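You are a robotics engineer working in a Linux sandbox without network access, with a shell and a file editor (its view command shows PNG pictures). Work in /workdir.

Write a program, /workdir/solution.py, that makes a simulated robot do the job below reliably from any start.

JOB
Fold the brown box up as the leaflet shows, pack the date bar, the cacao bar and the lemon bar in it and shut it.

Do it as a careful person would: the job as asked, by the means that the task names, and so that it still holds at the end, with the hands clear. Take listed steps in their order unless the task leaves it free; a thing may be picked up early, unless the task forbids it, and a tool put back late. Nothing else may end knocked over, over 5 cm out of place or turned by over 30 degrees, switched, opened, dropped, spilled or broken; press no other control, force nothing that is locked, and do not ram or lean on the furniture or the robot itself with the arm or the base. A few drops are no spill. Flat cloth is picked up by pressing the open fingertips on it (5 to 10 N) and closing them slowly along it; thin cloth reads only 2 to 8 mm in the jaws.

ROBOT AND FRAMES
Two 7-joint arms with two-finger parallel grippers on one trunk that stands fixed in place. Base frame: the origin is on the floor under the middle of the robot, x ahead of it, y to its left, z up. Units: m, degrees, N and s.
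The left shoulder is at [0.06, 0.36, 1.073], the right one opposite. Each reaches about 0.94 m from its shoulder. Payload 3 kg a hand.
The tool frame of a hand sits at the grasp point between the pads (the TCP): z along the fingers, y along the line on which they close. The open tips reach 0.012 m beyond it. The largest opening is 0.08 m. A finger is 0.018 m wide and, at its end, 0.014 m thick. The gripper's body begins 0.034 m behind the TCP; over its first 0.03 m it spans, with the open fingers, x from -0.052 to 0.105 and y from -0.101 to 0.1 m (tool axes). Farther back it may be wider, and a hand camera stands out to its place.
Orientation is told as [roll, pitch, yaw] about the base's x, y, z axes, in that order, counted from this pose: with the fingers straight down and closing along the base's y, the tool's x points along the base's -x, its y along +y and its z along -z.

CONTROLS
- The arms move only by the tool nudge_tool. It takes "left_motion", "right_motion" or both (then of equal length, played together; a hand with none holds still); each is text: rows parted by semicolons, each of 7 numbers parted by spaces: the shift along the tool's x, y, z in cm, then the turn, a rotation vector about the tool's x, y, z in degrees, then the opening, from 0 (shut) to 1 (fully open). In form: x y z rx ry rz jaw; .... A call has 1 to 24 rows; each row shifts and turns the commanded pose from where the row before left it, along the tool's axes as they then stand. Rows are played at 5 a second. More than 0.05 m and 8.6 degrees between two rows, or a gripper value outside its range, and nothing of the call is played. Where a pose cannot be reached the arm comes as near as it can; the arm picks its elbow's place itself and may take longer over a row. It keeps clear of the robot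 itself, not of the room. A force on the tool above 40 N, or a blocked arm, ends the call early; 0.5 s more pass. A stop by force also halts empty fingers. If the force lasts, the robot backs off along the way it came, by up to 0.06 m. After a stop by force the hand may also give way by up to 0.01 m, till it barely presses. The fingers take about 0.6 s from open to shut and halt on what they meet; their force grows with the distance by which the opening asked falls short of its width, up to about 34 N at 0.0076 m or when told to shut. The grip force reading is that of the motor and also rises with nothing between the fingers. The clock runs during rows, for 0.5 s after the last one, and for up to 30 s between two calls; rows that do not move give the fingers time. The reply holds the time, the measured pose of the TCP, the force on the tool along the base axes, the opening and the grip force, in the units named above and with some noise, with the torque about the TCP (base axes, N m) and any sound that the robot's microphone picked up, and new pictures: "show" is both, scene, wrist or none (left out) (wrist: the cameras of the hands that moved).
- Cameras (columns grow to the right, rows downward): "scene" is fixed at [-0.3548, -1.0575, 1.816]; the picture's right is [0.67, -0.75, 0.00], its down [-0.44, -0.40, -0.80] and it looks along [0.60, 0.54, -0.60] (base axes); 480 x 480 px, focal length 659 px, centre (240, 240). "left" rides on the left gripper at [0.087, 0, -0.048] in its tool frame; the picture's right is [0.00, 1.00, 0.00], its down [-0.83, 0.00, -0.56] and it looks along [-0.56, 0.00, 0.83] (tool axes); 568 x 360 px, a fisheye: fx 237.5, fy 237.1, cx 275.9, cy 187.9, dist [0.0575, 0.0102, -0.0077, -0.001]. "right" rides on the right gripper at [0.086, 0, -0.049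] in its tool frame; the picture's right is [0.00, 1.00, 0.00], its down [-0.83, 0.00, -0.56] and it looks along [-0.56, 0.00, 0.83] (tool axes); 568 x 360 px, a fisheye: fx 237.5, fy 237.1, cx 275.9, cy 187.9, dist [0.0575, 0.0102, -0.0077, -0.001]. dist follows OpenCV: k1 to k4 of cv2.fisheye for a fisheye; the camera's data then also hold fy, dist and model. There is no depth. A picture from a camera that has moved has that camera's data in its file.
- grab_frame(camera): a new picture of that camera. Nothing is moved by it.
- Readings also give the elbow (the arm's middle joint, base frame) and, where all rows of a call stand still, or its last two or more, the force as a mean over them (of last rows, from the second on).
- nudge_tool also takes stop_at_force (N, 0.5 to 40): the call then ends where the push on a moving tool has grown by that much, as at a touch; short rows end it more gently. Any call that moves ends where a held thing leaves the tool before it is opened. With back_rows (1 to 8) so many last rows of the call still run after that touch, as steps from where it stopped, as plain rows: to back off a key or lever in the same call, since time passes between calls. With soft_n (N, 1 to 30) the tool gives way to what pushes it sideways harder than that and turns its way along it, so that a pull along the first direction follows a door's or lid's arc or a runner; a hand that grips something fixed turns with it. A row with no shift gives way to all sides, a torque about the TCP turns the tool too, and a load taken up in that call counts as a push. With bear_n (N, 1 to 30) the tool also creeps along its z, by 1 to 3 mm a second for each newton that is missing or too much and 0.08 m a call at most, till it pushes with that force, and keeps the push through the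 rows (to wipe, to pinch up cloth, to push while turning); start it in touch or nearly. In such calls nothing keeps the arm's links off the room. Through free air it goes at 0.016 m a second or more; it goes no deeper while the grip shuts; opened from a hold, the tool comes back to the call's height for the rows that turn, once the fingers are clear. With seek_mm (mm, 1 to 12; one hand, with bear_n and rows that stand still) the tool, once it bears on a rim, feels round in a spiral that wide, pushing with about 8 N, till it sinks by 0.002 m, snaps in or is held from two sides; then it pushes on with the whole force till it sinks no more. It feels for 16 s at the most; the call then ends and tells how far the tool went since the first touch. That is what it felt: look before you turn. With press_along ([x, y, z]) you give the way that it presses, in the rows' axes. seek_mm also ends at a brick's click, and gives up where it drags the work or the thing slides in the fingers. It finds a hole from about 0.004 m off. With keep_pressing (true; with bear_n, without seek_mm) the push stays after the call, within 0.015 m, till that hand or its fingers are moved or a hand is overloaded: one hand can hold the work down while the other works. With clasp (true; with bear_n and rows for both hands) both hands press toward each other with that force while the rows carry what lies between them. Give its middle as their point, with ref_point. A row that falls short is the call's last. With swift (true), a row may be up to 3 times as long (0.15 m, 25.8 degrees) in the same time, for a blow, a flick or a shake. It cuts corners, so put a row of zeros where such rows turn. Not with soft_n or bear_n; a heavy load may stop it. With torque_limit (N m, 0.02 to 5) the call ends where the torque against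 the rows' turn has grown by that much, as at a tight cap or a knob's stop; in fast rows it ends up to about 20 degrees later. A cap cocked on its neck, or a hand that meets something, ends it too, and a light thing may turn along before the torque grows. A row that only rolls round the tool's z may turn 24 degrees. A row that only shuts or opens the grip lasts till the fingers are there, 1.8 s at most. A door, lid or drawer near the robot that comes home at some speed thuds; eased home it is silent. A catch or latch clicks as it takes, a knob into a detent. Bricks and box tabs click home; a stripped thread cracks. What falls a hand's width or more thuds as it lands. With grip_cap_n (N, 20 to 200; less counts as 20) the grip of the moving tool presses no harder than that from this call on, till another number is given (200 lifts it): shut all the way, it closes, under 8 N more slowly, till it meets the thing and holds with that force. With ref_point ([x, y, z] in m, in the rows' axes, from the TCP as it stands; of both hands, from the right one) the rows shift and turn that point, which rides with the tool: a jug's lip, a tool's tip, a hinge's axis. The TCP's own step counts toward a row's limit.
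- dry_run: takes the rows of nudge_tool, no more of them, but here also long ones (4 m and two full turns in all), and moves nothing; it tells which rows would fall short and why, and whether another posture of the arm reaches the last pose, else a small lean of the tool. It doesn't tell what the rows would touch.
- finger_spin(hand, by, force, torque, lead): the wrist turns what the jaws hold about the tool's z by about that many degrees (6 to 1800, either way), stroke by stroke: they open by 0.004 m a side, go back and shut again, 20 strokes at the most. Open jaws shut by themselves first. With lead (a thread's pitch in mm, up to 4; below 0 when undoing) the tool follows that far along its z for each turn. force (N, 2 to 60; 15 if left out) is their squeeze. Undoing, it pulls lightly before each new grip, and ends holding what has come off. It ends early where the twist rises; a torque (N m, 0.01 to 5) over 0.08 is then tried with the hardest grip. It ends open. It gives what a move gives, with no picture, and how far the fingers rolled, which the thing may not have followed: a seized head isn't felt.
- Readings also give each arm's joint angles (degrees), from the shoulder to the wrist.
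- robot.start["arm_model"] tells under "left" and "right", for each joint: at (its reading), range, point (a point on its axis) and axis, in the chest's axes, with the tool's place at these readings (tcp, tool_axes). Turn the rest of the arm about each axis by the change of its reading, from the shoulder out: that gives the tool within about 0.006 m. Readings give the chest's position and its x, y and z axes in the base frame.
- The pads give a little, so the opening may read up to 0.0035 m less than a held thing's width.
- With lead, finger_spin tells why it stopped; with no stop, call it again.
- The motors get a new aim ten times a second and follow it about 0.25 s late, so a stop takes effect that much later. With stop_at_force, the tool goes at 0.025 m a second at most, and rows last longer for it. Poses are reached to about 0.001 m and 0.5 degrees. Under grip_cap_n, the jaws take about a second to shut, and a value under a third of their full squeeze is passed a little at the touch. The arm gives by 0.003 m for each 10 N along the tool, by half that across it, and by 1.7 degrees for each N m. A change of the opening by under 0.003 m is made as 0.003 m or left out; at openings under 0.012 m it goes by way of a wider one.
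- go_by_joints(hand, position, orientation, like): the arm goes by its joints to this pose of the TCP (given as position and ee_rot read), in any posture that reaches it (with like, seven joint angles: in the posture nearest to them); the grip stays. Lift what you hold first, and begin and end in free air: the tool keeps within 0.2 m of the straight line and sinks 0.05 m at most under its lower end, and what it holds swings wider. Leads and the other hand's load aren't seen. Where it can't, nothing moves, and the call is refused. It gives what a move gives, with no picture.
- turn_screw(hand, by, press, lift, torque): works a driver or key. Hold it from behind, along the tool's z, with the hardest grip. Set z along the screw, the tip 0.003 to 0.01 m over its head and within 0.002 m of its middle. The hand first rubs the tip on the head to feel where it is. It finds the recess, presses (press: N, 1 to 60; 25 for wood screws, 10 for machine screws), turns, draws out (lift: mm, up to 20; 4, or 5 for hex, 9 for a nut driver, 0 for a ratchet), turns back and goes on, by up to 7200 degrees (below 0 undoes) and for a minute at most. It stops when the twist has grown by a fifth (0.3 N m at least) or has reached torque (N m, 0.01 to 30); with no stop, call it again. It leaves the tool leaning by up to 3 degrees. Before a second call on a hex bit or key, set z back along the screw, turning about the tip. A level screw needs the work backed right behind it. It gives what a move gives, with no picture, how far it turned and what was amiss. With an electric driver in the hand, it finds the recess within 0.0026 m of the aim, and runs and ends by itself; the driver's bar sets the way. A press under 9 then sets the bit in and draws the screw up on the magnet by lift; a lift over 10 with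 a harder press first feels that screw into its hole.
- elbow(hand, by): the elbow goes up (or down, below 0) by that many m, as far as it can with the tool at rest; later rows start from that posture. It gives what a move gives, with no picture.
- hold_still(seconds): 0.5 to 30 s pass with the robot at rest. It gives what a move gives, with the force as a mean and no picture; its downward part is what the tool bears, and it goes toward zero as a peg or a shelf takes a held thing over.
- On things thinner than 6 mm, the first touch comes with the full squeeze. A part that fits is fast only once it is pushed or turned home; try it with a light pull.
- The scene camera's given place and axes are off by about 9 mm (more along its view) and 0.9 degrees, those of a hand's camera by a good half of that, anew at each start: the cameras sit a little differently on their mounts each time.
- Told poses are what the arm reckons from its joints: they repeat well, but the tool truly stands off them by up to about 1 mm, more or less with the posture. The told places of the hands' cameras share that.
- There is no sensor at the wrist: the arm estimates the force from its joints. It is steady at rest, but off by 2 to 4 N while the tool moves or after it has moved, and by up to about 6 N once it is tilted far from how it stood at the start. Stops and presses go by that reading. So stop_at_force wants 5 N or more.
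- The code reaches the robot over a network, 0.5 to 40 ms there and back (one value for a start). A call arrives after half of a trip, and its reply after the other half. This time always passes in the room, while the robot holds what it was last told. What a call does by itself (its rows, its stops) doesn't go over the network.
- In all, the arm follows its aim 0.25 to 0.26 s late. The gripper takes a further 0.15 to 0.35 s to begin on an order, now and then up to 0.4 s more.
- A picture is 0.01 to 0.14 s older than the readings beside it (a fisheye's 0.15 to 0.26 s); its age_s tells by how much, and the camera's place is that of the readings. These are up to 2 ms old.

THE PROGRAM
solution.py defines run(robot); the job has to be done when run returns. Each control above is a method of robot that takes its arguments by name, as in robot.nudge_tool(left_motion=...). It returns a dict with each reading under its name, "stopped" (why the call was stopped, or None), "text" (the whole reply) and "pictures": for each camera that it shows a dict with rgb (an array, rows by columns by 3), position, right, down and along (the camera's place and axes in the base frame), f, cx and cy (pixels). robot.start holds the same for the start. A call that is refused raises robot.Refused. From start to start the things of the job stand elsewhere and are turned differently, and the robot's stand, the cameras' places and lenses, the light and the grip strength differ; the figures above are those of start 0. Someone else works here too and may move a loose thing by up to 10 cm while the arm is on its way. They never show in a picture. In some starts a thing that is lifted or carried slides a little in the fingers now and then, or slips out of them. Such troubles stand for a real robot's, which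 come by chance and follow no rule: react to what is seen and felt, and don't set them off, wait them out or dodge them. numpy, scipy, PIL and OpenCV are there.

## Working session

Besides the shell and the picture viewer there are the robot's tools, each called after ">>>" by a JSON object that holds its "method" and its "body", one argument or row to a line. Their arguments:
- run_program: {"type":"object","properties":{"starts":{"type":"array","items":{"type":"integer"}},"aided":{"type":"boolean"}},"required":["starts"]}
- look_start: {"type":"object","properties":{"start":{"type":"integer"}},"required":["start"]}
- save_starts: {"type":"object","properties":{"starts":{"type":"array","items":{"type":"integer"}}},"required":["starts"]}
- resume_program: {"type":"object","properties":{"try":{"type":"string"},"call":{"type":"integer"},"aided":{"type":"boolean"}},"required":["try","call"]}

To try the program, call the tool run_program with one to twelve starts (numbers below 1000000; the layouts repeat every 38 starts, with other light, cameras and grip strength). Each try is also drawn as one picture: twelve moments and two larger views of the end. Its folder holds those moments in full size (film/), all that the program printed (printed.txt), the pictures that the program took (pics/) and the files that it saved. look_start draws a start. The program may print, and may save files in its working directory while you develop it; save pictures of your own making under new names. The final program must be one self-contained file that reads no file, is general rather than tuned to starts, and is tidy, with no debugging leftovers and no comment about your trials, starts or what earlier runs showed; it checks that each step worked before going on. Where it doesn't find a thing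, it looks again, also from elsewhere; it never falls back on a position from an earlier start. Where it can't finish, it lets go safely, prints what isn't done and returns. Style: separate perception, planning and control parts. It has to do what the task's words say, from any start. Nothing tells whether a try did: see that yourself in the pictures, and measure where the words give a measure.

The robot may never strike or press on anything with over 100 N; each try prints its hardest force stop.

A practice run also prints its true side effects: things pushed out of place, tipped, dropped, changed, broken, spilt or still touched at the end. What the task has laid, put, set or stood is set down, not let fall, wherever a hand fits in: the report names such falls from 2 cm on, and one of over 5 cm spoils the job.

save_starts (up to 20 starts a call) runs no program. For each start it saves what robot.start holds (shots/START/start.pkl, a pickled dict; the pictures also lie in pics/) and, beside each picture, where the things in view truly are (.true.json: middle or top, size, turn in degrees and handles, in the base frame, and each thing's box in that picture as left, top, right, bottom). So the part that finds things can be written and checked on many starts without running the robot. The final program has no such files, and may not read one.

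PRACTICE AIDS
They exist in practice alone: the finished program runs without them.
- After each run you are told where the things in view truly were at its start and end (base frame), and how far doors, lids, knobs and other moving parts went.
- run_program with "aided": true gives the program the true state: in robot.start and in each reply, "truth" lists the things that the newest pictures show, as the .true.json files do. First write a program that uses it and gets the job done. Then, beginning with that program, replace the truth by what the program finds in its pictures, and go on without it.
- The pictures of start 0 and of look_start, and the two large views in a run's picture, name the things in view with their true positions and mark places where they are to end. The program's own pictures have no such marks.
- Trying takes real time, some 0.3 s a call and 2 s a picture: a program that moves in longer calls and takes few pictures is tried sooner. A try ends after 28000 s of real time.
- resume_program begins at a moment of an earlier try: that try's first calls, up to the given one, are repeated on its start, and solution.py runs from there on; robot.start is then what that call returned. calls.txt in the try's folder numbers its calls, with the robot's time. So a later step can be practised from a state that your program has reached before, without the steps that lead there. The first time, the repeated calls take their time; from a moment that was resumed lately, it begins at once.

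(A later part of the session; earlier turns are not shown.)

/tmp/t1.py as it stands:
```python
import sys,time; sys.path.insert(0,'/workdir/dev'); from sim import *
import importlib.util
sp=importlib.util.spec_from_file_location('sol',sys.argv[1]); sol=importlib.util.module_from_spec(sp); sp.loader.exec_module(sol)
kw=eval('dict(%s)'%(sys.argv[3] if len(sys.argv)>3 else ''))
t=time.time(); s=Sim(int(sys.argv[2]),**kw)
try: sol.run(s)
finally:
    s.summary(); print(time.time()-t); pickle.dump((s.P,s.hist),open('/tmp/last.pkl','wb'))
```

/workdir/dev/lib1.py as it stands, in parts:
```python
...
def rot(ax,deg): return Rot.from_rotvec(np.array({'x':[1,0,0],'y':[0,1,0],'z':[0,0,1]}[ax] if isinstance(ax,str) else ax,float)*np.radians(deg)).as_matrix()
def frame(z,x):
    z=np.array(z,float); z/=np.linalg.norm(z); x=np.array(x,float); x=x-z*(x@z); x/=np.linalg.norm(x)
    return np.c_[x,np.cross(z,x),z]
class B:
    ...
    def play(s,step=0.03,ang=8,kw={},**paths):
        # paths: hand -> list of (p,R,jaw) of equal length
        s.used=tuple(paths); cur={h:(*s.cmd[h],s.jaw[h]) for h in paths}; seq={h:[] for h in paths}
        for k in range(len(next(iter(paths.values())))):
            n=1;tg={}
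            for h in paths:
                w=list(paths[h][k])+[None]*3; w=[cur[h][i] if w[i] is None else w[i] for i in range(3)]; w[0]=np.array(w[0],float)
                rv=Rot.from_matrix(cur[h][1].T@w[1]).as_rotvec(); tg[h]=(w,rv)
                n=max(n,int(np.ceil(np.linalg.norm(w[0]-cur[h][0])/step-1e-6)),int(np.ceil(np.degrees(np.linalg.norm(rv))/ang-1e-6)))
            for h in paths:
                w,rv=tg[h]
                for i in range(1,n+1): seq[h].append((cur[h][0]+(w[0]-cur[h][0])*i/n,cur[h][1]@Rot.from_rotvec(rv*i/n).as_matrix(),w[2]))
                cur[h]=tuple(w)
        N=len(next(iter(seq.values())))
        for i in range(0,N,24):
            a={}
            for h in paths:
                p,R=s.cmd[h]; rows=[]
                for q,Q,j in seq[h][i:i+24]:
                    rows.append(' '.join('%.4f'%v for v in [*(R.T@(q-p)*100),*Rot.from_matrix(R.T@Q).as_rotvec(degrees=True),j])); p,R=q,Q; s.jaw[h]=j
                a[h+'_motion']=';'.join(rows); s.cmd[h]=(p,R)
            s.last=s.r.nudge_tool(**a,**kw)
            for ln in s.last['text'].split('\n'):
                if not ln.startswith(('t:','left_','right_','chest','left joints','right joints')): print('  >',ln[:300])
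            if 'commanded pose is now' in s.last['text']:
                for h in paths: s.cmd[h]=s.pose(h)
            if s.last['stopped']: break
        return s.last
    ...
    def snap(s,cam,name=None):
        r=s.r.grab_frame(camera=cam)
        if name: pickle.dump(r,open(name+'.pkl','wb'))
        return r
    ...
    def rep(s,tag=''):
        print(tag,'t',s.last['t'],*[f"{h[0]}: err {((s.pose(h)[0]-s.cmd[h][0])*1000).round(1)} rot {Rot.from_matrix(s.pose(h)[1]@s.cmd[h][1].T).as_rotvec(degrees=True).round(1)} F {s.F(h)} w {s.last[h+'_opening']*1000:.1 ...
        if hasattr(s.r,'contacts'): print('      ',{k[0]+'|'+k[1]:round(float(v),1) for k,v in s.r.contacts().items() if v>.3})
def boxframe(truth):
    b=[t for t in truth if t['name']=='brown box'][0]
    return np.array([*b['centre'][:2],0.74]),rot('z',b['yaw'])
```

```bash
cd /workdir; for d in $(ls runs | tail -3); do echo $d; cat runs/$d/printed.txt; done
```

```text
012_start1
pressed left side A 11 t 4.5 r: err [ 0.4 -0.3 11. ] rot [-0.1 -0.1  0. ] F [-9.7 -4.4 23. ] w 80.0 g 0.0
Traceback (most recent call last):
  File "solution.py", line 119, in run
    lift(b,'right',Crease(o,Rb,h,u,cam),L,name,var,press,look)
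    ~~~~^^^^^^^^^^^^^^^^^^^^^^^^^^^^^^^^^^^^^^^^^^^^^^^^^^^^^^
  File "solution.py", line 83, in lift
    b.play(0.005,8,**{h:[C.pose((I,3-press),P0,80)]}); b.rep('pressed %s %s %g'%(name,var,press))
                                                       ~~~~~^^^^^^^^^^^^^^^^^^^^^^^^^^^^^^^^^^^^^
  File "solution.py", line 60, in rep
    if hasattr(s.r,'contacts'): print('      ',{k[0]+'|'+k[1]:round(float(v),1) for k,v in s.r.contacts().items() if v>.3})
                                                                                           ~~~~~~~~~~~~^^
Refused: no such method
012_start19
pressed left side B 11 t 4.8 r: err [-0.  -0.1 10.5] rot [-0.2 -0.   0.1] F [-9.6 -3.8 20.8] w 79.9 g 0.0
Traceback (most recent call last):
  File "solution.py", line 119, in run
    lift(b,'right',Crease(o,Rb,h,u,cam),L,name,var,press,look)
    ~~~~^^^^^^^^^^^^^^^^^^^^^^^^^^^^^^^^^^^^^^^^^^^^^^^^^^^^^^
  File "solution.py", line 83, in lift
    b.play(0.005,8,**{h:[C.pose((I,3-press),P0,80)]}); b.rep('pressed %s %s %g'%(name,var,press))
                                                       ~~~~~^^^^^^^^^^^^^^^^^^^^^^^^^^^^^^^^^^^^^
  File "solution.py", line 60, in rep
    if hasattr(s.r,'contacts'): print('      ',{k[0]+'|'+k[1]:round(float(v),1) for k,v in s.r.contacts().items() if v>.3})
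                                                                                           ~~~~~~~~~~~~^^
Refused: no such method
012_start9
pressed left side C 16 t 4.8 r: err [ 0.4  0.3 16.2] rot [-0.1 -0.1  0.2] F [-14.   -5.7  30.4] w 79.7 g 0.0
Traceback (most recent call last):
  File "solution.py", line 119, in run
    lift(b,'right',Crease(o,Rb,h,u,cam),L,name,var,press,look)
    ~~~~^^^^^^^^^^^^^^^^^^^^^^^^^^^^^^^^^^^^^^^^^^^^^^^^^^^^^^
  File "solution.py", line 83, in lift
    b.play(0.005,8,**{h:[C.pose((I,3-press),P0,80)]}); b.rep('pressed %s %s %g'%(name,var,press))
                                                       ~~~~~^^^^^^^^^^^^^^^^^^^^^^^^^^^^^^^^^^^^^
  File "solution.py", line 60, in rep
    if hasattr(s.r,'contacts'): print('      ',{k[0]+'|'+k[1]:round(float(v),1) for k,v in s.r.contacts().items() if v>.3})
                                                                                           ~~~~~~~~~~~~^^
Refused: no such method
```

```bash
cd /workdir; sed -i "s/hasattr(s.r,'contacts')/type(s.r).__name__=='Sim'/" dev/lib1.py; cat dev/lib1.py dev/e2.py > solution.py
```

```text
(no output)
```

>>> {"method": "run_program", "body": {
  "starts": [1,19,9],
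  "aided": true
}}

```text
start 1: the program ran to its end; ended at 33 s after 30 calls; force stops 5, the hardest at 41 N; side effects: none; picture: runs/013_start1/film.png
truly, at the start (base frame, m): brown box middle [0.642, -0.163, 0.741], turned 176.0 degrees; date bar middle [0.613, 0.154, 0.749], turned 143.0 degrees; brown box inside top [0.642, -0.164, 0.743], turned 176.0 degrees; cacao bar middle [0.695, 0.129, 0.749], turned 174.0 degrees; lemon bar middle [0.808, 0.141, 0.749], turned -93.0 degrees; brown box right side middle [0.539, -0.156, 0.741], turned to 0.0 degrees (shut 90.0, open 0.0); pothos cutting middle [0.669, 0.285, 0.824], turned -20.0 degrees; brown box right front ear middle [0.546, -0.061, 0.741], turned to -0.0 degrees (shut 90.0, open 0.0); brown box right back ear middle [0.533, -0.248, 0.741], turned to 0.0 degrees (shut 90.0, open 0.0); pothos cutting middle [0.723, 0.285, 0.824], turned 20.0 degrees; brown box front wall middle [0.648, -0.07, 0.741], turned to -0.0 degrees (shut 90.0, open 0.0); brown box back wall middle [0.636, -0.256, 0.741], turned to -0.0 degrees (shut 90.0, open 0.0); brown box wall top middle [0.65, -0.045, 0.741], turned to -0.0 degrees (shut 90.0, open 0.0); glass tube middle [0.669, 0.375, 0.813], turned -90.0 degrees; brown box inner wall middle [0.652, -0.02, 0.741], turned to 0.0 degrees (shut 90.0, open 0.0); brown box right lid wing middle [0.537, -0.34, 0.741], turned to 0.0 degrees (shut 90.0, open 0.0)
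truly, at the end (base frame, m): brown box middle [0.627, -0.158, 0.742], turned 177.0 degrees; date bar middle [0.613, 0.154, 0.749], turned 143.0 degrees; brown box inside top [0.627, -0.16, 0.743], turned 177.0 degrees; cacao bar middle [0.695, 0.129, 0.749], turned 174.0 degrees; lemon bar middle [0.808, 0.141, 0.749], turned -93.0 degrees; brown box lid flap middle [0.614, -0.422, 0.742], turned to 1.2 degrees (shut 90.0, open 0.0); brown box lid middle [0.618, -0.339, 0.741], turned to 0.1 degrees (shut 90.0, open 0.0); brown box right lid wing middle [0.525, -0.337, 0.742], turned to 1.2 degrees (shut 90.0, open 0.0); brown box left lid wing middle [0.711, -0.346, 0.742], turned to 0.6 degrees (shut 90.0, open 0.0); brown box back wall middle [0.623, -0.251, 0.742], turned to -0.1 degrees (shut 90.0, open 0.0); brown box right back ear middle [0.52, -0.245, 0.742], turned to 0.4 degrees (shut 90.0, open 0.0); brown box left back ear middle [0.725, -0.255, 0.742], turned to 0.3 degrees (shut 90.0, open 0.0); pothos cutting middle [0.669, 0.285, 0.824], turned -20.0 degrees; brown box right side middle [0.524, -0.153, 0.742], turned to 0.2 degrees (shut 90.0, open 0.0); brown box left side middle [0.73, -0.163, 0.742], turned to 1.1 degrees (shut 90.0, open 0.0); pothos cutting middle [0.723, 0.285, 0.824], turned 20.0 degrees
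truly, parts that move: brown box right side turns from 90 (shut) to 0 (open) degrees: 0 at the start, 0 to 0.2 on the way, 0.2 at the end; brown box right front ear turns from 90 (shut) to 0 (open) degrees: -0 at the start, -0 to -0 on the way, -0 at the end; brown box right back ear turns from 90 (shut) to 0 (open) degrees: 0 at the start, 0 to 0.4 on the way, 0.4 at the end; brown box front wall turns from 90 (shut) to 0 (open) degrees: -0 at the start, -0 to 0.3 on the way, 0.1 at the end; brown box back wall turns from 90 (shut) to 0 (open) degrees: -0 at the start, -0.7 to 0.1 on the way, -0.1 at the end; brown box wall top turns from 90 (shut) to 0 (open) degrees: -0 at the start, -0 to -0 on the way, 0 at the end; brown box inner wall turns from 90 (shut) to 0 (open) degrees: 0 at the start, 0 to 0 on the way, 0 at the end; brown box right lid wing turns from 90 (shut) to 0 (open) degrees: 0 at the start, 0 to 1.2 on the way, 1.2 at the end
the stop); the commanded pose is now the measured one
phi 10 t 10.1 r: err [0. 0. 0.] rot [0. 0. 0.] F [-0.6 -0.4  2.4] w 56.8 g 0.1
  > stops so far: 2, the hardest at 40 N
phi 14 t 11.2 r: err [1.2 1.5 8.8] rot [0.1 0.4 0.1] F [-4.2 -3.1 18.9] w 53.8 g 0.0
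   ANGLE left side 1.3 [0.65, -0.161, 0.741] 176.0 0
  > stops so far: 2, the hardest at 40 N
up t 13.2 r: err [4.4 0.7 9.3] rot [ 0.4 -0.5 -0. ] F [ 6.5 -1.9 17.3] w 17.3 g 0.0
   ANGLE left side 1.3 [0.654, -0.162, 0.741] 175.0 0
  > stops so far: 2, the hardest at 40 N
  > stops so far: 2, the hardest at 40 N
   ANGLE left side 1.3 [0.625, -0.162, 0.741] 177.0 0
  > stops so far: 2, the hardest at 40 N
  > stops so far: 3, the hardest at 41 N
  > stopped in row 5 (right hand): the force on the tool passed its limit at 41 N (the readings are from after the stop); the commanded pose is now the measured one
pressed lid flap A 16 t 21.4 r: err [0. 0. 0.] rot [0. 0. 0.] F [-2.5 -2.3  5.5] w 79.2 g 0.1
  > stops so far: 3, the hardest at 41 N
squeezed t 22.7 r: err [ 2.9 -1.1 15.9] rot [-0.1 -0.7 -0.2] F [-9.  -3.6 37.7] w 72.2 g 8.9
  > stops so far: 3, the hardest at 41 N
phi 0 t 24.5 r: err [ 3.2  0.3 14.6] rot [ 1.5 -0.8 -0.2] F [-8.7  0.5 33.5] w 70.5 g 17.6
  > stops so far: 3, the hardest at 41 N
phi 3 t 26.1 r: err [ 2.9  0.2 13.9] rot [ 1.8 -0.7  0. ] F [-6.8 -1.9 32.4] w 61.4 g 3.2
   ANGLE lid flap 4.8 [0.627, -0.161, 0.742] 177.0 0
  > stops so far: 3, the hardest at 41 N
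phi 6 t 27.3 r: err [ 3.6  1.7 13.5] rot [ 1.8 -0.9  0.1] F [-4.5 -2.3 31.2] w 59.9 g 0.0
  > stops so far: 3, the hardest at 41 N
phi 10 t 28.4 r: err [ 3.5  2.8 12.7] rot [ 2.1 -1.1  0.2] F [-5.   1.  31.6] w 56.6 g 0.0
  > stops so far: 3, the hardest at 41 N
phi 14 t 29.6 r: err [ 3.6  3.8 12.4] rot [ 2.  -1.2  0.2] F [-4.1  2.  29.7] w 53.4 g 0.1
   ANGLE lid flap 0.9 [0.627, -0.162, 0.742] 177.0 0
  > stops so far: 4, the hardest at 41 N
  > stopped in row 3 (right hand): the force on the tool passed its limit at 40 N (the readings are from after the stop); the commanded pose is now the measured one
up t 30.6 r: err [0. 0. 0.] rot [0. 0. 0.] F [-2.  -2.3  7.5] w 34.6 g 0.2
   ANGLE lid flap 0.9 [0.627, -0.167, 0.742] 177.0 0
  > stops so far: 5, the hardest at 41 N
  > stopped in row 4 (right hand): the force on the tool passed its limit at 40 N (the readings are from after the stop); the commanded pose is now the measured one
  > stops so far: 5, the hardest at 41 N
   ANGLE lid flap 1.2 [0.627, -0.158, 0.742] 177.0 0

start 19: the program ran to its end; ended at 23 s after 20 calls; force stops 4, the hardest at 40 N; side effects: none; picture: runs/013_start19/film.png
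truly, at the start (base frame, m): brown box middle [0.642, -0.173, 0.741], turned -177.0 degrees; date bar middle [0.815, 0.136, 0.749], turned -36.0 degrees; brown box inside top [0.642, -0.175, 0.743], turned -177.0 degrees; cacao bar middle [0.638, 0.212, 0.749], turned 73.0 degrees; lemon bar middle [0.629, 0.1, 0.749], turned -161.0 degrees; pothos cutting middle [0.669, 0.285, 0.824], turned -20.0 degrees; pothos cutting middle [0.723, 0.285, 0.824], turned 20.0 degrees; glass tube middle [0.669, 0.375, 0.813], turned -90.0 degrees; glass tube middle [0.723, 0.375, 0.813], turned -90.0 degrees; pothos cutting middle [0.777, 0.285, 0.824], turned -5.0 degrees; cutting holder middle [0.75, 0.285, 0.777], turned -90.0 degrees; glass tube middle [0.777, 0.375, 0.813], turned -90.0 degrees; pothos cutting middle [0.831, 0.285, 0.824], turned 10.0 degrees; tube holder middle [0.75, 0.375, 0.755], turned -90.0 degrees; brown box right back ear middle [0.544, -0.271, 0.741], turned to 0.0 degrees (shut 90.0, open 0.0); brown box right side middle [0.539, -0.179, 0.741], turned to 0.0 degrees (shut 90.0, open 0.0)
truly, at the end (base frame, m): brown box middle [0.627, -0.177, 0.742], turned -176.0 degrees; date bar middle [0.815, 0.136, 0.749], turned -36.0 degrees; brown box inside top [0.627, -0.178, 0.743], turned -176.0 degrees; cacao bar middle [0.638, 0.212, 0.749], turned 73.0 degrees; lemon bar middle [0.629, 0.1, 0.749], turned -161.0 degrees; brown box lid flap middle [0.646, -0.441, 0.742], turned to 0.9 degrees (shut 90.0, open 0.0); brown box lid middle [0.64, -0.358, 0.742], turned to 0.0 degrees (shut 90.0, open 0.0); brown box left lid wing middle [0.733, -0.354, 0.742], turned to 0.5 degrees (shut 90.0, open 0.0); brown box right lid wing middle [0.547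, -0.367, 0.742], turned to 0.7 degrees (shut 90.0, open 0.0); brown box back wall middle [0.634, -0.27, 0.742], turned to -0.0 degrees (shut 90.0, open 0.0); pothos cutting middle [0.669, 0.285, 0.824], turned -20.0 degrees; brown box left back ear middle [0.736, -0.262, 0.742], turned to 0.4 degrees (shut 90.0, open 0.0); brown box right back ear middle [0.531, -0.276, 0.742], turned to 0.3 degrees (shut 90.0, open 0.0); pothos cutting middle [0.723, 0.285, 0.824], turned 20.0 degrees; glass tube middle [0.669, 0.375, 0.813], turned -90.0 degrees; glass tube middle [0.723, 0.375, 0.813], turned -90.0 degrees
truly, parts that move: brown box right back ear turns from 90 (shut) to 0 (open) degrees: 0 at the start, 0 to 0.3 on the way, 0.3 at the end; brown box right side turns from 90 (shut) to 0 (open) degrees: 0 at the start, 0 to 0.2 on the way, 0.2 at the end; brown box left side turns from 90 (shut) to 0 (open) degrees: 0 at the start, 0 to 1.4 on the way, 1.2 at the end; brown box left back ear turns from 90 (shut) to 0 (open) degrees: 0 at the start, 0 to 0.4 on the way, 0.4 at the end; brown box left front ear turns from 90 (shut) to 0 (open) degrees: -0 at the start, -0 to -0 on the way, 0 at the end; brown box front wall turns from 90 (shut) to 0 (open) degrees: -0 at the start, -0 to 0.4 on the way, 0.2 at the end; brown box back wall turns from 90 (shut) to 0 (open) degrees: -0 at the start, -0.1 to 0.1 on the way, -0 at the end; brown box wall top turns from 90 (shut) to 0 (open) degrees: -0 at the start, -0 to -0 on the way, 0 at the end
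pressed left side B 11 t 4.7 r: err [ 0.2 -0.1 10.5] rot [-0.1 -0.   0.1] F [-10.2  -3.3  20.6] w 79.9 g 0.0
squeezed t 6.0 r: err [ 1.4  0.  10.2] rot [-0.1  0.1  0.1] F [-6.7 -1.9 19. ] w 70.7 g 3.0
  > stops so far: 1, the hardest at 40 N
  > stopped in row 6 (right hand): the force on the tool passed its limit at 40 N (the readings are from after the stop); the commanded pose is now the measured one
lifted t 7.7 r: err [0. 0. 0.] rot [0. 0. 0.] F [ 0.2 -0.3  0. ] w 50.3 g 0.2
   ANGLE left side 1.4 [0.645, -0.173, 0.741] -177.0 0
  > stops so far: 1, the hardest at 40 N
up t 9.9 r: err [3.8 1.  9.2] rot [ 0.3 -0.7 -0. ] F [ 9.   0.6 13.5] w 18.9 g 0.1
   ANGLE left side 1.3 [0.657, -0.171, 0.741] -178.0 0
  > stops so far: 1, the hardest at 40 N
  > stops so far: 1, the hardest at 40 N
   ANGLE left side 1.3 [0.626, -0.175, 0.742] -175.0 0
  > stops so far: 1, the hardest at 40 N
  > stops so far: 1, the hardest at 40 N
pressed lid flap B 16 t 17.3 r: err [ 0.5  0.4 15.4] rot [-0.1 -0.4 -0. ] F [-12.9   1.   37.7] w 79.9 g 0.1
  > stops so far: 2, the hardest at 40 N
  > stopped in row 1 (right hand): the force on the tool passed its limit at 40 N (the readings are from after the stop); the commanded pose is now the measured one
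squeezed t 17.8 r: err [0. 0. 0.] rot [0. 0. 0.] F [-1.   0.9  5.6] w 69.9 g 0.4
  > stops so far: 3, the hardest at 40 N
  > stopped in row 4 (right hand): the force on the tool passed its limit at 40 N (the readings are from after the stop); the commanded pose is now the measured one
lifted t 18.9 r: err [0. 0. 0.] rot [0. 0. 0.] F [-1.  -0.3  4.7] w 63.6 g 0.5
   ANGLE lid flap 0.9 [0.626, -0.174, 0.742] -175.0 0
  > stops so far: 4, the hardest at 40 N
  > stopped in row 3 (right hand): the force on the tool passed its limit at 40 N (the readings are from after the stop); the commanded pose is now the measured one
up t 20.0 r: err [0. 0. 0.] rot [0. 0. 0.] F [ 1.1 -1.9 -0.1] w 48.5 g 0.1
   ANGLE lid flap 0.9 [0.628, -0.185, 0.742] -175.0 0
  > stops so far: 4, the hardest at 40 N
  > stops so far: 4, the hardest at 40 N
   ANGLE lid flap 0.9 [0.627, -0.177, 0.742] -176.0 0

start 9: the program ran to its end; ended at 24 s after 22 calls; force stops 9, the hardest at 50 N; side effects: none; picture: runs/013_start9/film.png
truly, at the start (base frame, m): brown box middle [0.666, -0.173, 0.741], turned -178.0 degrees; date bar middle [0.617, 0.122, 0.749], turned 123.0 degrees; brown box inside top [0.666, -0.175, 0.743], turned -178.0 degrees; cacao bar middle [0.859, 0.13, 0.749], turned 46.0 degrees; lemon bar middle [0.734, 0.106, 0.749], turned 115.0 degrees; pothos cutting middle [0.669, 0.285, 0.824], turned -20.0 degrees; pothos cutting middle [0.723, 0.285, 0.824], turned 20.0 degrees; glass tube middle [0.669, 0.375, 0.813], turned -90.0 degrees; pothos cutting middle [0.777, 0.285, 0.824], turned -5.0 degrees; brown box back wall middle [0.669, -0.266, 0.741], turned to -0.0 degrees (shut 90.0, open 0.0); brown box right back ear middle [0.567, -0.269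, 0.741], turned to 0.0 degrees (shut 90.0, open 0.0); cutting holder middle [0.75, 0.285, 0.777], turned -90.0 degrees; brown box lid middle [0.672, -0.354, 0.741], turned to 0.0 degrees (shut 90.0, open 0.0); brown box right lid wing middle [0.579, -0.36, 0.741], turned to 0.0 degrees (shut 90.0, open 0.0); brown box inner wall middle [0.662, -0.031, 0.741], turned to 0.0 degrees (shut 90.0, open 0.0); glass tube middle [0.723, 0.375, 0.813], turned -90.0 degrees
truly, at the end (base frame, m): brown box middle [0.65, -0.153, 0.742], turned -177.0 degrees; date bar middle [0.617, 0.122, 0.749], turned 123.0 degrees; brown box inside top [0.651, -0.155, 0.743], turned -177.0 degrees; cacao bar middle [0.859, 0.13, 0.749], turned 46.0 degrees; lemon bar middle [0.734, 0.106, 0.749], turned 115.0 degrees; brown box lid flap middle [0.666, -0.418, 0.742], turned to 1.4 degrees (shut 90.0, open 0.0); brown box lid middle [0.661, -0.334, 0.741], turned to 0.0 degrees (shut 90.0, open 0.0); brown box right lid wing middle [0.569, -0.343, 0.742], turned to 0.5 degrees (shut 90.0, open 0.0); brown box left lid wing middle [0.755, -0.332, 0.742], turned to 0.3 degrees (shut 90.0, open 0.0); brown box back wall middle [0.656, -0.247, 0.742], turned to -0.0 degrees (shut 90.0, open 0.0); brown box right back ear middle [0.553, -0.252, 0.742], turned to 0.4 degrees (shut 90.0, open 0.0); brown box left back ear middle [0.759, -0.24, 0.742], turned to 0.3 degrees (shut 90.0, open 0.0); pothos cutting middle [0.669, 0.285, 0.824], turned -20.0 degrees; brown box right side middle [0.548, -0.16, 0.742], turned to 0.2 degrees (shut 90.0, open 0.0); brown box left side middle [0.753, -0.147, 0.742], turned to 0.4 degrees (shut 90.0, open 0.0); pothos cutting middle [0.723, 0.285, 0.824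], turned 20.0 degrees
truly, parts that move: brown box back wall turns from 90 (shut) to 0 (open) degrees: -0 at the start, -0.1 to 0.2 on the way, -0 at the end; brown box right back ear turns from 90 (shut) to 0 (open) degrees: 0 at the start, 0 to 0.4 on the way, 0.4 at the end; brown box lid turns from 90 (shut) to 0 (open) degrees: 0 at the start, -0.2 to 0.1 on the way, 0 at the end; brown box right lid wing turns from 90 (shut) to 0 (open) degrees: 0 at the start, 0 to 0.5 on the way, 0.5 at the end; brown box inner wall turns from 90 (shut) to 0 (open) degrees: 0 at the start, 0 to 0 on the way, -0 at the end; brown box left side turns from 90 (shut) to 0 (open) degrees: 0 at the start, 0 to 0.4 on the way, 0.4 at the end; brown box left back ear turns from 90 (shut) to 0 (open) degrees: 0 at the start, 0 to 0.4 on the way, 0.3 at the end; brown box left front ear turns from 90 (shut) to 0 (open) degrees: -0 at the start, -0 to 0.5 on the way, 0.5 at the end
e
lifted t 7.8 r: err [0. 0. 0.] rot [0. 0. 0.] F [-1.9  1.3  4.5] w 59.2 g 0.7
   ANGLE left side 0.4 [0.663, -0.173, 0.741] -178.0 0
  > stops so far: 3, the hardest at 40 N
  > stopped in row 5 (right hand): the force on the tool passed its limit at 40 N (the readings are from after the stop); the commanded pose is now the measured one
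up t 9.3 r: err [0. 0. 0.] rot [0. 0. 0.] F [0.8 1.7 6.2] w 48.6 g 0.1
   ANGLE left side 0.4 [0.667, -0.172, 0.741] -178.0 0
  > stops so far: 4, the hardest at 40 N
  > stopped in row 5 (right hand): the force on the tool passed its limit at 40 N (the readings are from after the stop); the commanded pose is now the measured one
  > stops so far: 4, the hardest at 40 N
   ANGLE left side 0.4 [0.654, -0.174, 0.741] -177.0 0
  > stops so far: 4, the hardest at 40 N
  > stops so far: 5, the hardest at 50 N
  > stopped in row 5 (right hand): the force on the tool passed its limit at 50 N (the readings are from after the stop); the commanded pose is now the measured one
pressed lid flap C 19 t 16.9 r: err [0. 0. 0.] rot [0. 0. 0.] F [-1.4  1.4  7.4] w 79.6 g 0.1
  > stops so far: 6, the hardest at 50 N
  > stopped in row 3 (right hand): the force on the tool passed its limit at 40 N (the readings are from after the stop); the commanded pose is now the measured one
squeezed t 17.9 r: err [0. 0. 0.] rot [0. 0. 0.] F [1.4 0.9 3.2] w 70.1 g 0.0
  > stops so far: 7, the hardest at 50 N
  > stopped in row 3 (right hand): the force on the tool passed its limit at 40 N (the readings are from after the stop); the commanded pose is now the measured one
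capped t 18.9 r: err [0. 0. 0.] rot [0. 0. 0.] F [-0.4 -1.   4.7] w 70.9 g 0.1
  > stops so far: 8, the hardest at 50 N
  > stopped in row 4 (right hand): the force on the tool passed its limit at 40 N (the readings are from after the stop); the commanded pose is now the measured one
lifted t 20.2 r: err [0. 0. 0.] rot [0. 0. 0.] F [-0.3  2.5  5.6] w 62.3 g 1.2
   ANGLE lid flap 1.1 [0.655, -0.169, 0.742] -177.0 0
  > stops so far: 8, the hardest at 50 N
up t 22.4 r: err [ 5.2 -4.5 15.9] rot [ 0.3 -1.  -0.2] F [ 1.5 -8.7 37.3] w 26.4 g 0.0
   ANGLE lid flap 1.6 [0.656, -0.171, 0.742] -177.0 0
  > stops so far: 9, the hardest at 50 N
  > stopped in row 4 (right hand): the force on the tool passed its limit at 40 N (the readings are from after the stop); the commanded pose is now the measured one
  > stops so far: 9, the hardest at 50 N
   ANGLE lid flap 1.4 [0.65, -0.153, 0.742] -177.0 0
```

```bash
cd /workdir; for d in 013_start1 013_start9; do echo $d; grep -v "stops so far" runs/$d/printed.txt | head -14 | cut -c1-150; done
```

```text
013_start1
pressed left side A 11 t 4.5 r: err [ 0.4 -0.3 11. ] rot [-0.1 -0.1  0. ] F [-9.7 -4.4 23. ] w 80.0 g 0.0
squeezed t 6.0 r: err [ 1.7 -0.4 10.9] rot [0.  0.1 0. ] F [-5.3 -2.7 21.7] w 70.1 g 1.1
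  > stopped in row 2 (right hand): the force on the tool passed its limit at 40 N (the readings are from after the stop); the commanded pose is now th
phi 0 t 6.8 r: err [0. 0. 0.] rot [0. 0. 0.] F [-2.  -0.2  4.9] w 67.3 g 0.3
phi 3 t 8.0 r: err [1.4 0.5 9.5] rot [0.3 0.9 0.1] F [-4.5 -3.8 18.8] w 63.5 g 1.9
   ANGLE left side 1.3 [0.643, -0.162, 0.741] 176.0 0
phi 6 t 9.1 r: err [0.7 0.9 9.2] rot [0.6 0.8 0.2] F [-5.2 -2.8 17.6] w 60.8 g 1.1
  > stopped in row 3 (right hand): the force on the tool passed its limit at 40 N (the readings are from after the stop); the commanded pose is now th
phi 10 t 10.1 r: err [0. 0. 0.] rot [0. 0. 0.] F [-0.6 -0.4  2.4] w 56.8 g 0.1
phi 14 t 11.2 r: err [1.2 1.5 8.8] rot [0.1 0.4 0.1] F [-4.2 -3.1 18.9] w 53.8 g 0.0
   ANGLE left side 1.3 [0.65, -0.161, 0.741] 176.0 0
up t 13.2 r: err [4.4 0.7 9.3] rot [ 0.4 -0.5 -0. ] F [ 6.5 -1.9 17.3] w 17.3 g 0.0
   ANGLE left side 1.3 [0.654, -0.162, 0.741] 175.0 0
   ANGLE left side 1.3 [0.625, -0.162, 0.741] 177.0 0
013_start9
pressed left side C 16 t 4.8 r: err [ 0.4  0.3 16.2] rot [-0.1 -0.1  0.2] F [-14.   -5.7  30.4] w 79.7 g 0.0
  > stopped in row 1 (right hand): the force on the tool passed its limit at 40 N (the readings are from after the stop); the commanded pose is now th
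squeezed t 5.8 r: err [0. 0. 0.] rot [0. 0. 0.] F [-0.4 -0.8  2.4] w 74.9 g 0.0
capped t 7.1 r: err [ 2.   1.1 16.1] rot [ 0.1  0.  -0. ] F [-9.3 -1.8 31.4] w 68.9 g 9.7
  > stopped in row 1 (right hand): the force on the tool passed its limit at 40 N (the readings are from after the stop); the commanded pose is now th
lifted t 7.8 r: err [0. 0. 0.] rot [0. 0. 0.] F [-1.9  1.3  4.5] w 59.2 g 0.7
   ANGLE left side 0.4 [0.663, -0.173, 0.741] -178.0 0
  > stopped in row 5 (right hand): the force on the tool passed its limit at 40 N (the readings are from after the stop); the commanded pose is now th
up t 9.3 r: err [0. 0. 0.] rot [0. 0. 0.] F [0.8 1.7 6.2] w 48.6 g 0.1
   ANGLE left side 0.4 [0.667, -0.172, 0.741] -178.0 0
  > stopped in row 5 (right hand): the force on the tool passed its limit at 40 N (the readings are from after the stop); the commanded pose is now th
   ANGLE left side 0.4 [0.654, -0.174, 0.741] -177.0 0
  > stopped in row 5 (right hand): the force on the tool passed its limit at 50 N (the readings are from after the stop); the commanded pose is now th
pressed lid flap C 19 t 16.9 r: err [0. 0. 0.] rot [0. 0. 0.] F [-1.4  1.4  7.4] w 79.6 g 0.1
```

```bash
cd /workdir; sed -i "s/if not ln.startswith(('t:',/if not ln.startswith(('stops so far','t:',/" dev/lib1.py; cat > dev/e3.py <<'E'
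UP=np.array([0,0,1.])
def sc(a): return np.sin(np.radians(a)),np.cos(np.radians(a))
class Crease:
    def __init__(s,o,Rb,h,u):
        s.h=o+Rb@np.array([*h,0])/1000; s.u=Rb@np.array([*u,0.])
    def pt(s,u,z): return s.h+(u*s.u+z*UP)/1000
    def side(s,u,z,lean,cam=1):
        # closed fingers; (u,z): tip corner facing the hinge; lean>0: top of the hand outward
        n,c=sc(lean); ef=-n*s.u-c*UP; eo=c*s.u-n*UP
        return s.pt(u,z)+(8.8*eo-12*ef)/1000,frame(ef,eo*cam),0
    def pad(s,u,z,lean,w,x):
        n,c=sc(lean); ef=-n*s.u-c*UP; eo=c*s.u-n*UP
        return s.pt(u,z)+(-w/2*eo-12*ef)/1000,frame(ef,x),w/80
def run(robot):
    b=B(robot); T=robot.start['truth']; o,Rb=boxframe(T); W=lambda x,y,z:o+Rb@np.array([x,y,z])/1000
    var='c' if o[1]>-0.168 else 'a'
    def look(name,cam='right'):
        T=b.snap(cam)['truth']; d={t['name']:t for t in T}; x=d.get('brown box',{})
        print('   ANGLE',name,d.get('brown box '+name,{}).get('now'),x.get('centre'),x.get('yaw'),x.get('tilt'))
    C=Crease(o,Rb,(-81.5,0),(-1,0)); L=43.5
    hold=lambda z:(lambda p,R,j:(p,R,j))(*Crease(o,Rb,(0,-10),(1,0)).side(50,z,20))
    if var=='c': P=lambda u,z,l=0:C.side(u,z,l)
    else: P=lambda u,z,l=0:C.pad(u,z,2.5,80,Rb[:,1])
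    if var=='c':
        p,R=b.cmd['right']; b.play(0.04,8,right=[(p,rot('z',90)@R,0)])
    b.play(0.04,8,left=[hold(120),hold(14)],right=[P(L+6,120),P(L+6,8)])
    b.play(0.004,8,left=[hold(6+3-10)],right=[P(L+6,-1.5)]); b.rep('down')
    b.play(0.004,8,left=[hold(-1)],right=[P(L-11,-2)]); b.rep('in')
    def arc(a,i): n,c=sc(a); return P(L*c-i,L*n-1)
    for a in (5,10,20,30):
        b.play(0.004,8,left=[hold(-1)],right=[arc(a,11)]); b.rep('lift %g'%a); look('left side')
    b.play(0.006,8,left=[hold(-1)],right=[P(0,22)]); b.rep('up'); look('left side')
    if var=='c':
        path=[P(-28*sc(a-90)[0],28*sc(a-90)[1]+2,0) for a in range(100,181,10)]
        b.play(0.006,8,right=path); b.rep('flat'); look('left side')
        b.play(0.003,8,right=[P(-28,-4)]); b.rep('flat'); look('left side')
        b.play(0.01,8,right=path[::-2]+[P(15,30)]); look('left side')
    else:
        b.play(0.01,8,right=[P(35,30)]); look('left side')
    b.play(0.03,8,left=[hold(80)],right=[P(35,80)])
E
cat dev/lib1.py dev/e3.py > solution.py; for s in 1 19; do python3 /tmp/t1.py solution.py $s | cut -c1-270 | sed "s/'[a-z_]*|table': [0-9.]*, //g; s/np.float64//g"; done
```

```text
down t 7.6 l: err [ 0.4 -0.3  9.7] rot [-0.  -0.2  0. ] F [-3.6  4.  15.9] w -2.1 g 20.1 r: err [0.5 0.3 1.7] rot [-0.  -0.1  0. ] F [-0.4 -0.1  3.2] w -2.2 g 19.8
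       {'right_finger1|table': 0.9, 'right_finger-1|table': 1.3, 'base|left_finger1': 14.9}
in t 9.1 l: err [-1.3 -1.   9.7] rot [-0.1 -0.1 -0. ] F [-6.9  3.7 16.2] w -2.2 g 20.0 r: err [ 7.4 -1.9  3. ] rot [ 0.  -0.8 -0.2] F [13.7 -1.8  0.8] w -2.3 g 19.8
       {'base|left_finger1': 15.4, 'left_side|right_finger1': 2.7, 'left_side|right_finger-1':
lift 5 t 10.0 l: err [-1.5 -1.1  9.7] rot [-0.1 -0.1 -0. ] F [-7.2  3.5 16.2] w -2.2 g 20.0 r: err [ 7.  -2.   1.8] rot [ 0.  -0.8 -0.2] F [12.6 -1.3 -2.1] w -2.3 g 19.8
       {'base|left_finger1': 15.5, 'left_side|right_finger1': 1.5, 'left_side|right_finger-1': 11.3}
   ANGLE left side 5.4 [(0.6382), (-0.1638), (0.7415)] 175.8 0.0
lift 10 t 10.7 l: err [-1.6 -1.1  9.7] rot [-0.1 -0.1 -0. ] F [-7.1  3.5 16.5] w -2.2 g 20.0 r: err [ 6.7 -2.2  1.7] rot [ 0.  -0.7 -0.2] F [11.6 -1.5 -2.3] w -2.3 g 19.8
       {'base|left_finger1': 15.5, 'left_side|right_finger1': 0.8, 'left_side|right_finger-1': 11.3}
   ANGLE left side 9.0 [(0.6379), (-0.1638), (0.7415)] 175.8 0.0
lift 20 t 11.6 l: err [-1.6 -1.1  9.7] rot [-0.1 -0.1 -0. ] F [-7.   3.7 16.1] w -2.2 g 20.0 r: err [ 6.1 -2.   2.8] rot [ 0.  -0.7 -0.2] F [11.3 -2.1  0. ] w -2.3 g 19.7
       {'base|left_finger1': 15.5, 'left_side|right_finger-1': 10.1}
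   ANGLE left side 20.4 [(0.6379), (-0.1638), (0.7415)] 175.8 0.0
lift 30 t 12.5 l: err [-1.5 -1.2  9.7] rot [-0.1 -0.1 -0. ] F [-7.2  3.5 16.2] w -2.2 g 20.0 r: err [ 5.5 -1.9  3.3] rot [-0.  -0.6 -0.1] F [ 9.9 -2.9  0.5] w -2.3 g 19.7
       {'base|left_finger1': 15.5, 'left_side|right_pad1_1': 0.8, 'left_side|right_pad-1_0': 6.2, 'left_side|right_pad
   ANGLE left side 31.4 [(0.6379), (-0.1638), (0.7415)] 175.8 0.0
up t 14.0 l: err [-1.5 -1.2  9.7] rot [-0.1 -0.1 -0. ] F [-6.5  3.3 16.1] w -2.2 g 20.0 r: err [12.  -2.3 19.6] rot [ 0.1 -1.5  0. ] F [14.8 -3.3 22.1] w -2.3 g 19.7
       {'base|left_finger1': 15.3, 'left_side|right_finger1': 19.3, 'left_side|right_finger-1': 6.7}
   ANGLE left side 66.7 [(0.6378), (-0.1638), (0.7415)] 175.8 0.0
  > stopped in row 8 (right hand): force 42 N; the commanded pose is now the measured one
flat t 16.2 r: err [0. 0. 0.] rot [0. 0. 0.] F [ 2.3 -0.1  5.4] w -2.2 g 19.8
       {'base|left_finger1': 15.0, 'left_side|right_finger1': 2.6}
   ANGLE left side 109.6 [(0.6384), (-0.1637), (0.7415)] 175.8 0.0
  > stopped in row 9 (right hand): force 42 N; the commanded pose is now the measured one
flat t 18.6 r: err [0. 0. 0.] rot [0. 0. 0.] F [ 1.8 -0.1  4.2] w -2.2 g 19.8
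       {'base|left_finger1': 14.9, 'left_side|right_finger1': 4.8}
   ANGLE left side 102.9 [(0.6384), (-0.1637), (0.7415)] 175.9 0.0
  > stopped in row 4 (right hand): force 41 N; the commanded pose is now the measured one
   ANGLE left side 62.1 [(0.6384), (-0.1637), (0.7415)] 175.9 0.0
sim t 21.0 calls 13  min arm gap -0.018 (t=19.3) maxF 44 latched False 
 odd touches {} 
 {'right side': 0.1, 'left side': 62.1, 'right front ear': -0.0, 'left front ear': -0.0, 'right back ear': -0.0, 'left back ear': -0.0, 'front wall': 0.0, 'wall top': -0.0, 'inner wall': -0.0, 'back wall': 0.0, 'lid': -0.0, 'right lid wing': -0.0, 'left lid wing': -0.0,
7.82408881187439
  > stopped in row 11 (right hand): force 51 N; the commanded pose is now the measured one
down t 11.7 l: err [2.4 1.6 9.7] rot [ 0.  -0.2  0.1] F [-1.1  6.6 15.7] w -2.2 g 20.0 r: err [-0.4  0.2  2.3] rot [ 0. -0. -0.] F [-2.3 -0.3  4.6] w 80.2 g 3.6
       {'base|left_finger1': 10.2, 'base|left_finger-1': 4.0}
in t 13.2 l: err [-0.1 -0.6  9.7] rot [-0.1 -0.1 -0. ] F [-5.   3.6 15.5] w -2.1 g 20.1 r: err [ 6.  -1.1  2.3] rot [ 0.  -0.6 -0. ] F [11.5 -0.5  0.3] w 80.2 g 4.1
       {'base|left_finger1': 14.3, 'left_side|right_pad-1_1': 10.1
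lift 5 t 14.1 l: err [-0.3 -0.8  9.7] rot [-0.1 -0.1 -0. ] F [-5.8  3.2 15.7] w -2.1 g 20.1 r: err [ 5.5 -1.3  1.1] rot [ 0.  -0.5  0. ] F [ 9.5 -0.5 -2.2] w 80.2 g 4.0
       {'base|left_finger1': 14.4, 'left_side|right_pad-1_1': 9.7}
   ANGLE left side 4.6 [(0.6369), (-0.1783), (0.7415)] -177.0 0.0
lift 10 t 14.8 l: err [-0.4 -0.9 10. ] rot [-0.1 -0.1 -0. ] F [-5.5  3.3 16.2] w -2.1 g 20.1 r: err [ 5.6 -1.5  0.8] rot [ 0.  -0.5 -0.1] F [10.5 -0.7 -2.2] w 80.2 g 4.1
       {'base|left_finger1': 14.8, 'left_side|right_pad-1_1': 9.8}
   ANGLE left side 6.1 [(0.6367), (-0.1785), (0.7424)] -177.0 0.7
lift 20 t 15.7 l: err [-0.3 -1.1  9.7] rot [-0.1 -0.1 -0. ] F [-5.3  2.7 15.5] w -2.1 g 20.1 r: err [-0.  -0.1  0.1] rot [-0. -0. -0.] F [ 0.5  0.4 -1.8] w 81.4 g 18.5
       {'base|left_finger1': 14.3}
   ANGLE left side 0.0 [(0.6362), (-0.1786), (0.7415)] -177.0 0.0
lift 30 t 16.6 l: err [-0.2 -1.1  9.7] rot [-0.2 -0.1 -0.1] F [-5.1  2.8 15.7] w -2.1 g 20.1 r: err [-0.  0.  0.] rot [-0. -0. -0.] F [ 0.4 -0.4 -0.8] w 78.4 g 18.9
       {'base|left_finger1': 14.2}
   ANGLE left side 0.0 [(0.6362), (-0.1786), (0.7415)] -177.0 0.0
up t 18.1 l: err [-10.   -4.1   9.7] rot [-0.1 -0.2 -0.4] F [-24.7   3.4  18.4] w -2.2 g 20.0 r: err [16.1 -2.3  2.1] rot [ 0.3 -1.2 -0.3] F [31.1 -1.1 -3.9] w 81.4 g 18.5
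       {'base|left_finger1': 13.3, 'left_block|right_body': 26.7}
   ANGLE left side 0.1 [(0.6281), (-0.1806), (0.7415)] -176.6 0.0
   ANGLE left side 0.0 [(0.636), (-0.1805), (0.7415)] -177.0 0.0
sim t 20.5 calls 11  min arm gap -0.022 (t=2.3) maxF 56 latched False 
 odd touches {('left_body', 'right_body'): ((47.1), 2.3), ('left_block', 'right_body'): ((27.0), 17.7)} 
 {'right side': 0.1, 'left side': -0.0, 'right front ear': -0.0, 'left front ear': -0.0, 'right back ear': -0.0, 'left back ear': 0.0, 'front wall': 0.0, 'wall top': -0.0, 'inner wall': -0.0, 'back wall': -0.0, 'lid': 0.0, 'right lid wing': -0.0, 'left lid wing': -0.0, 
7.458476781845093
```

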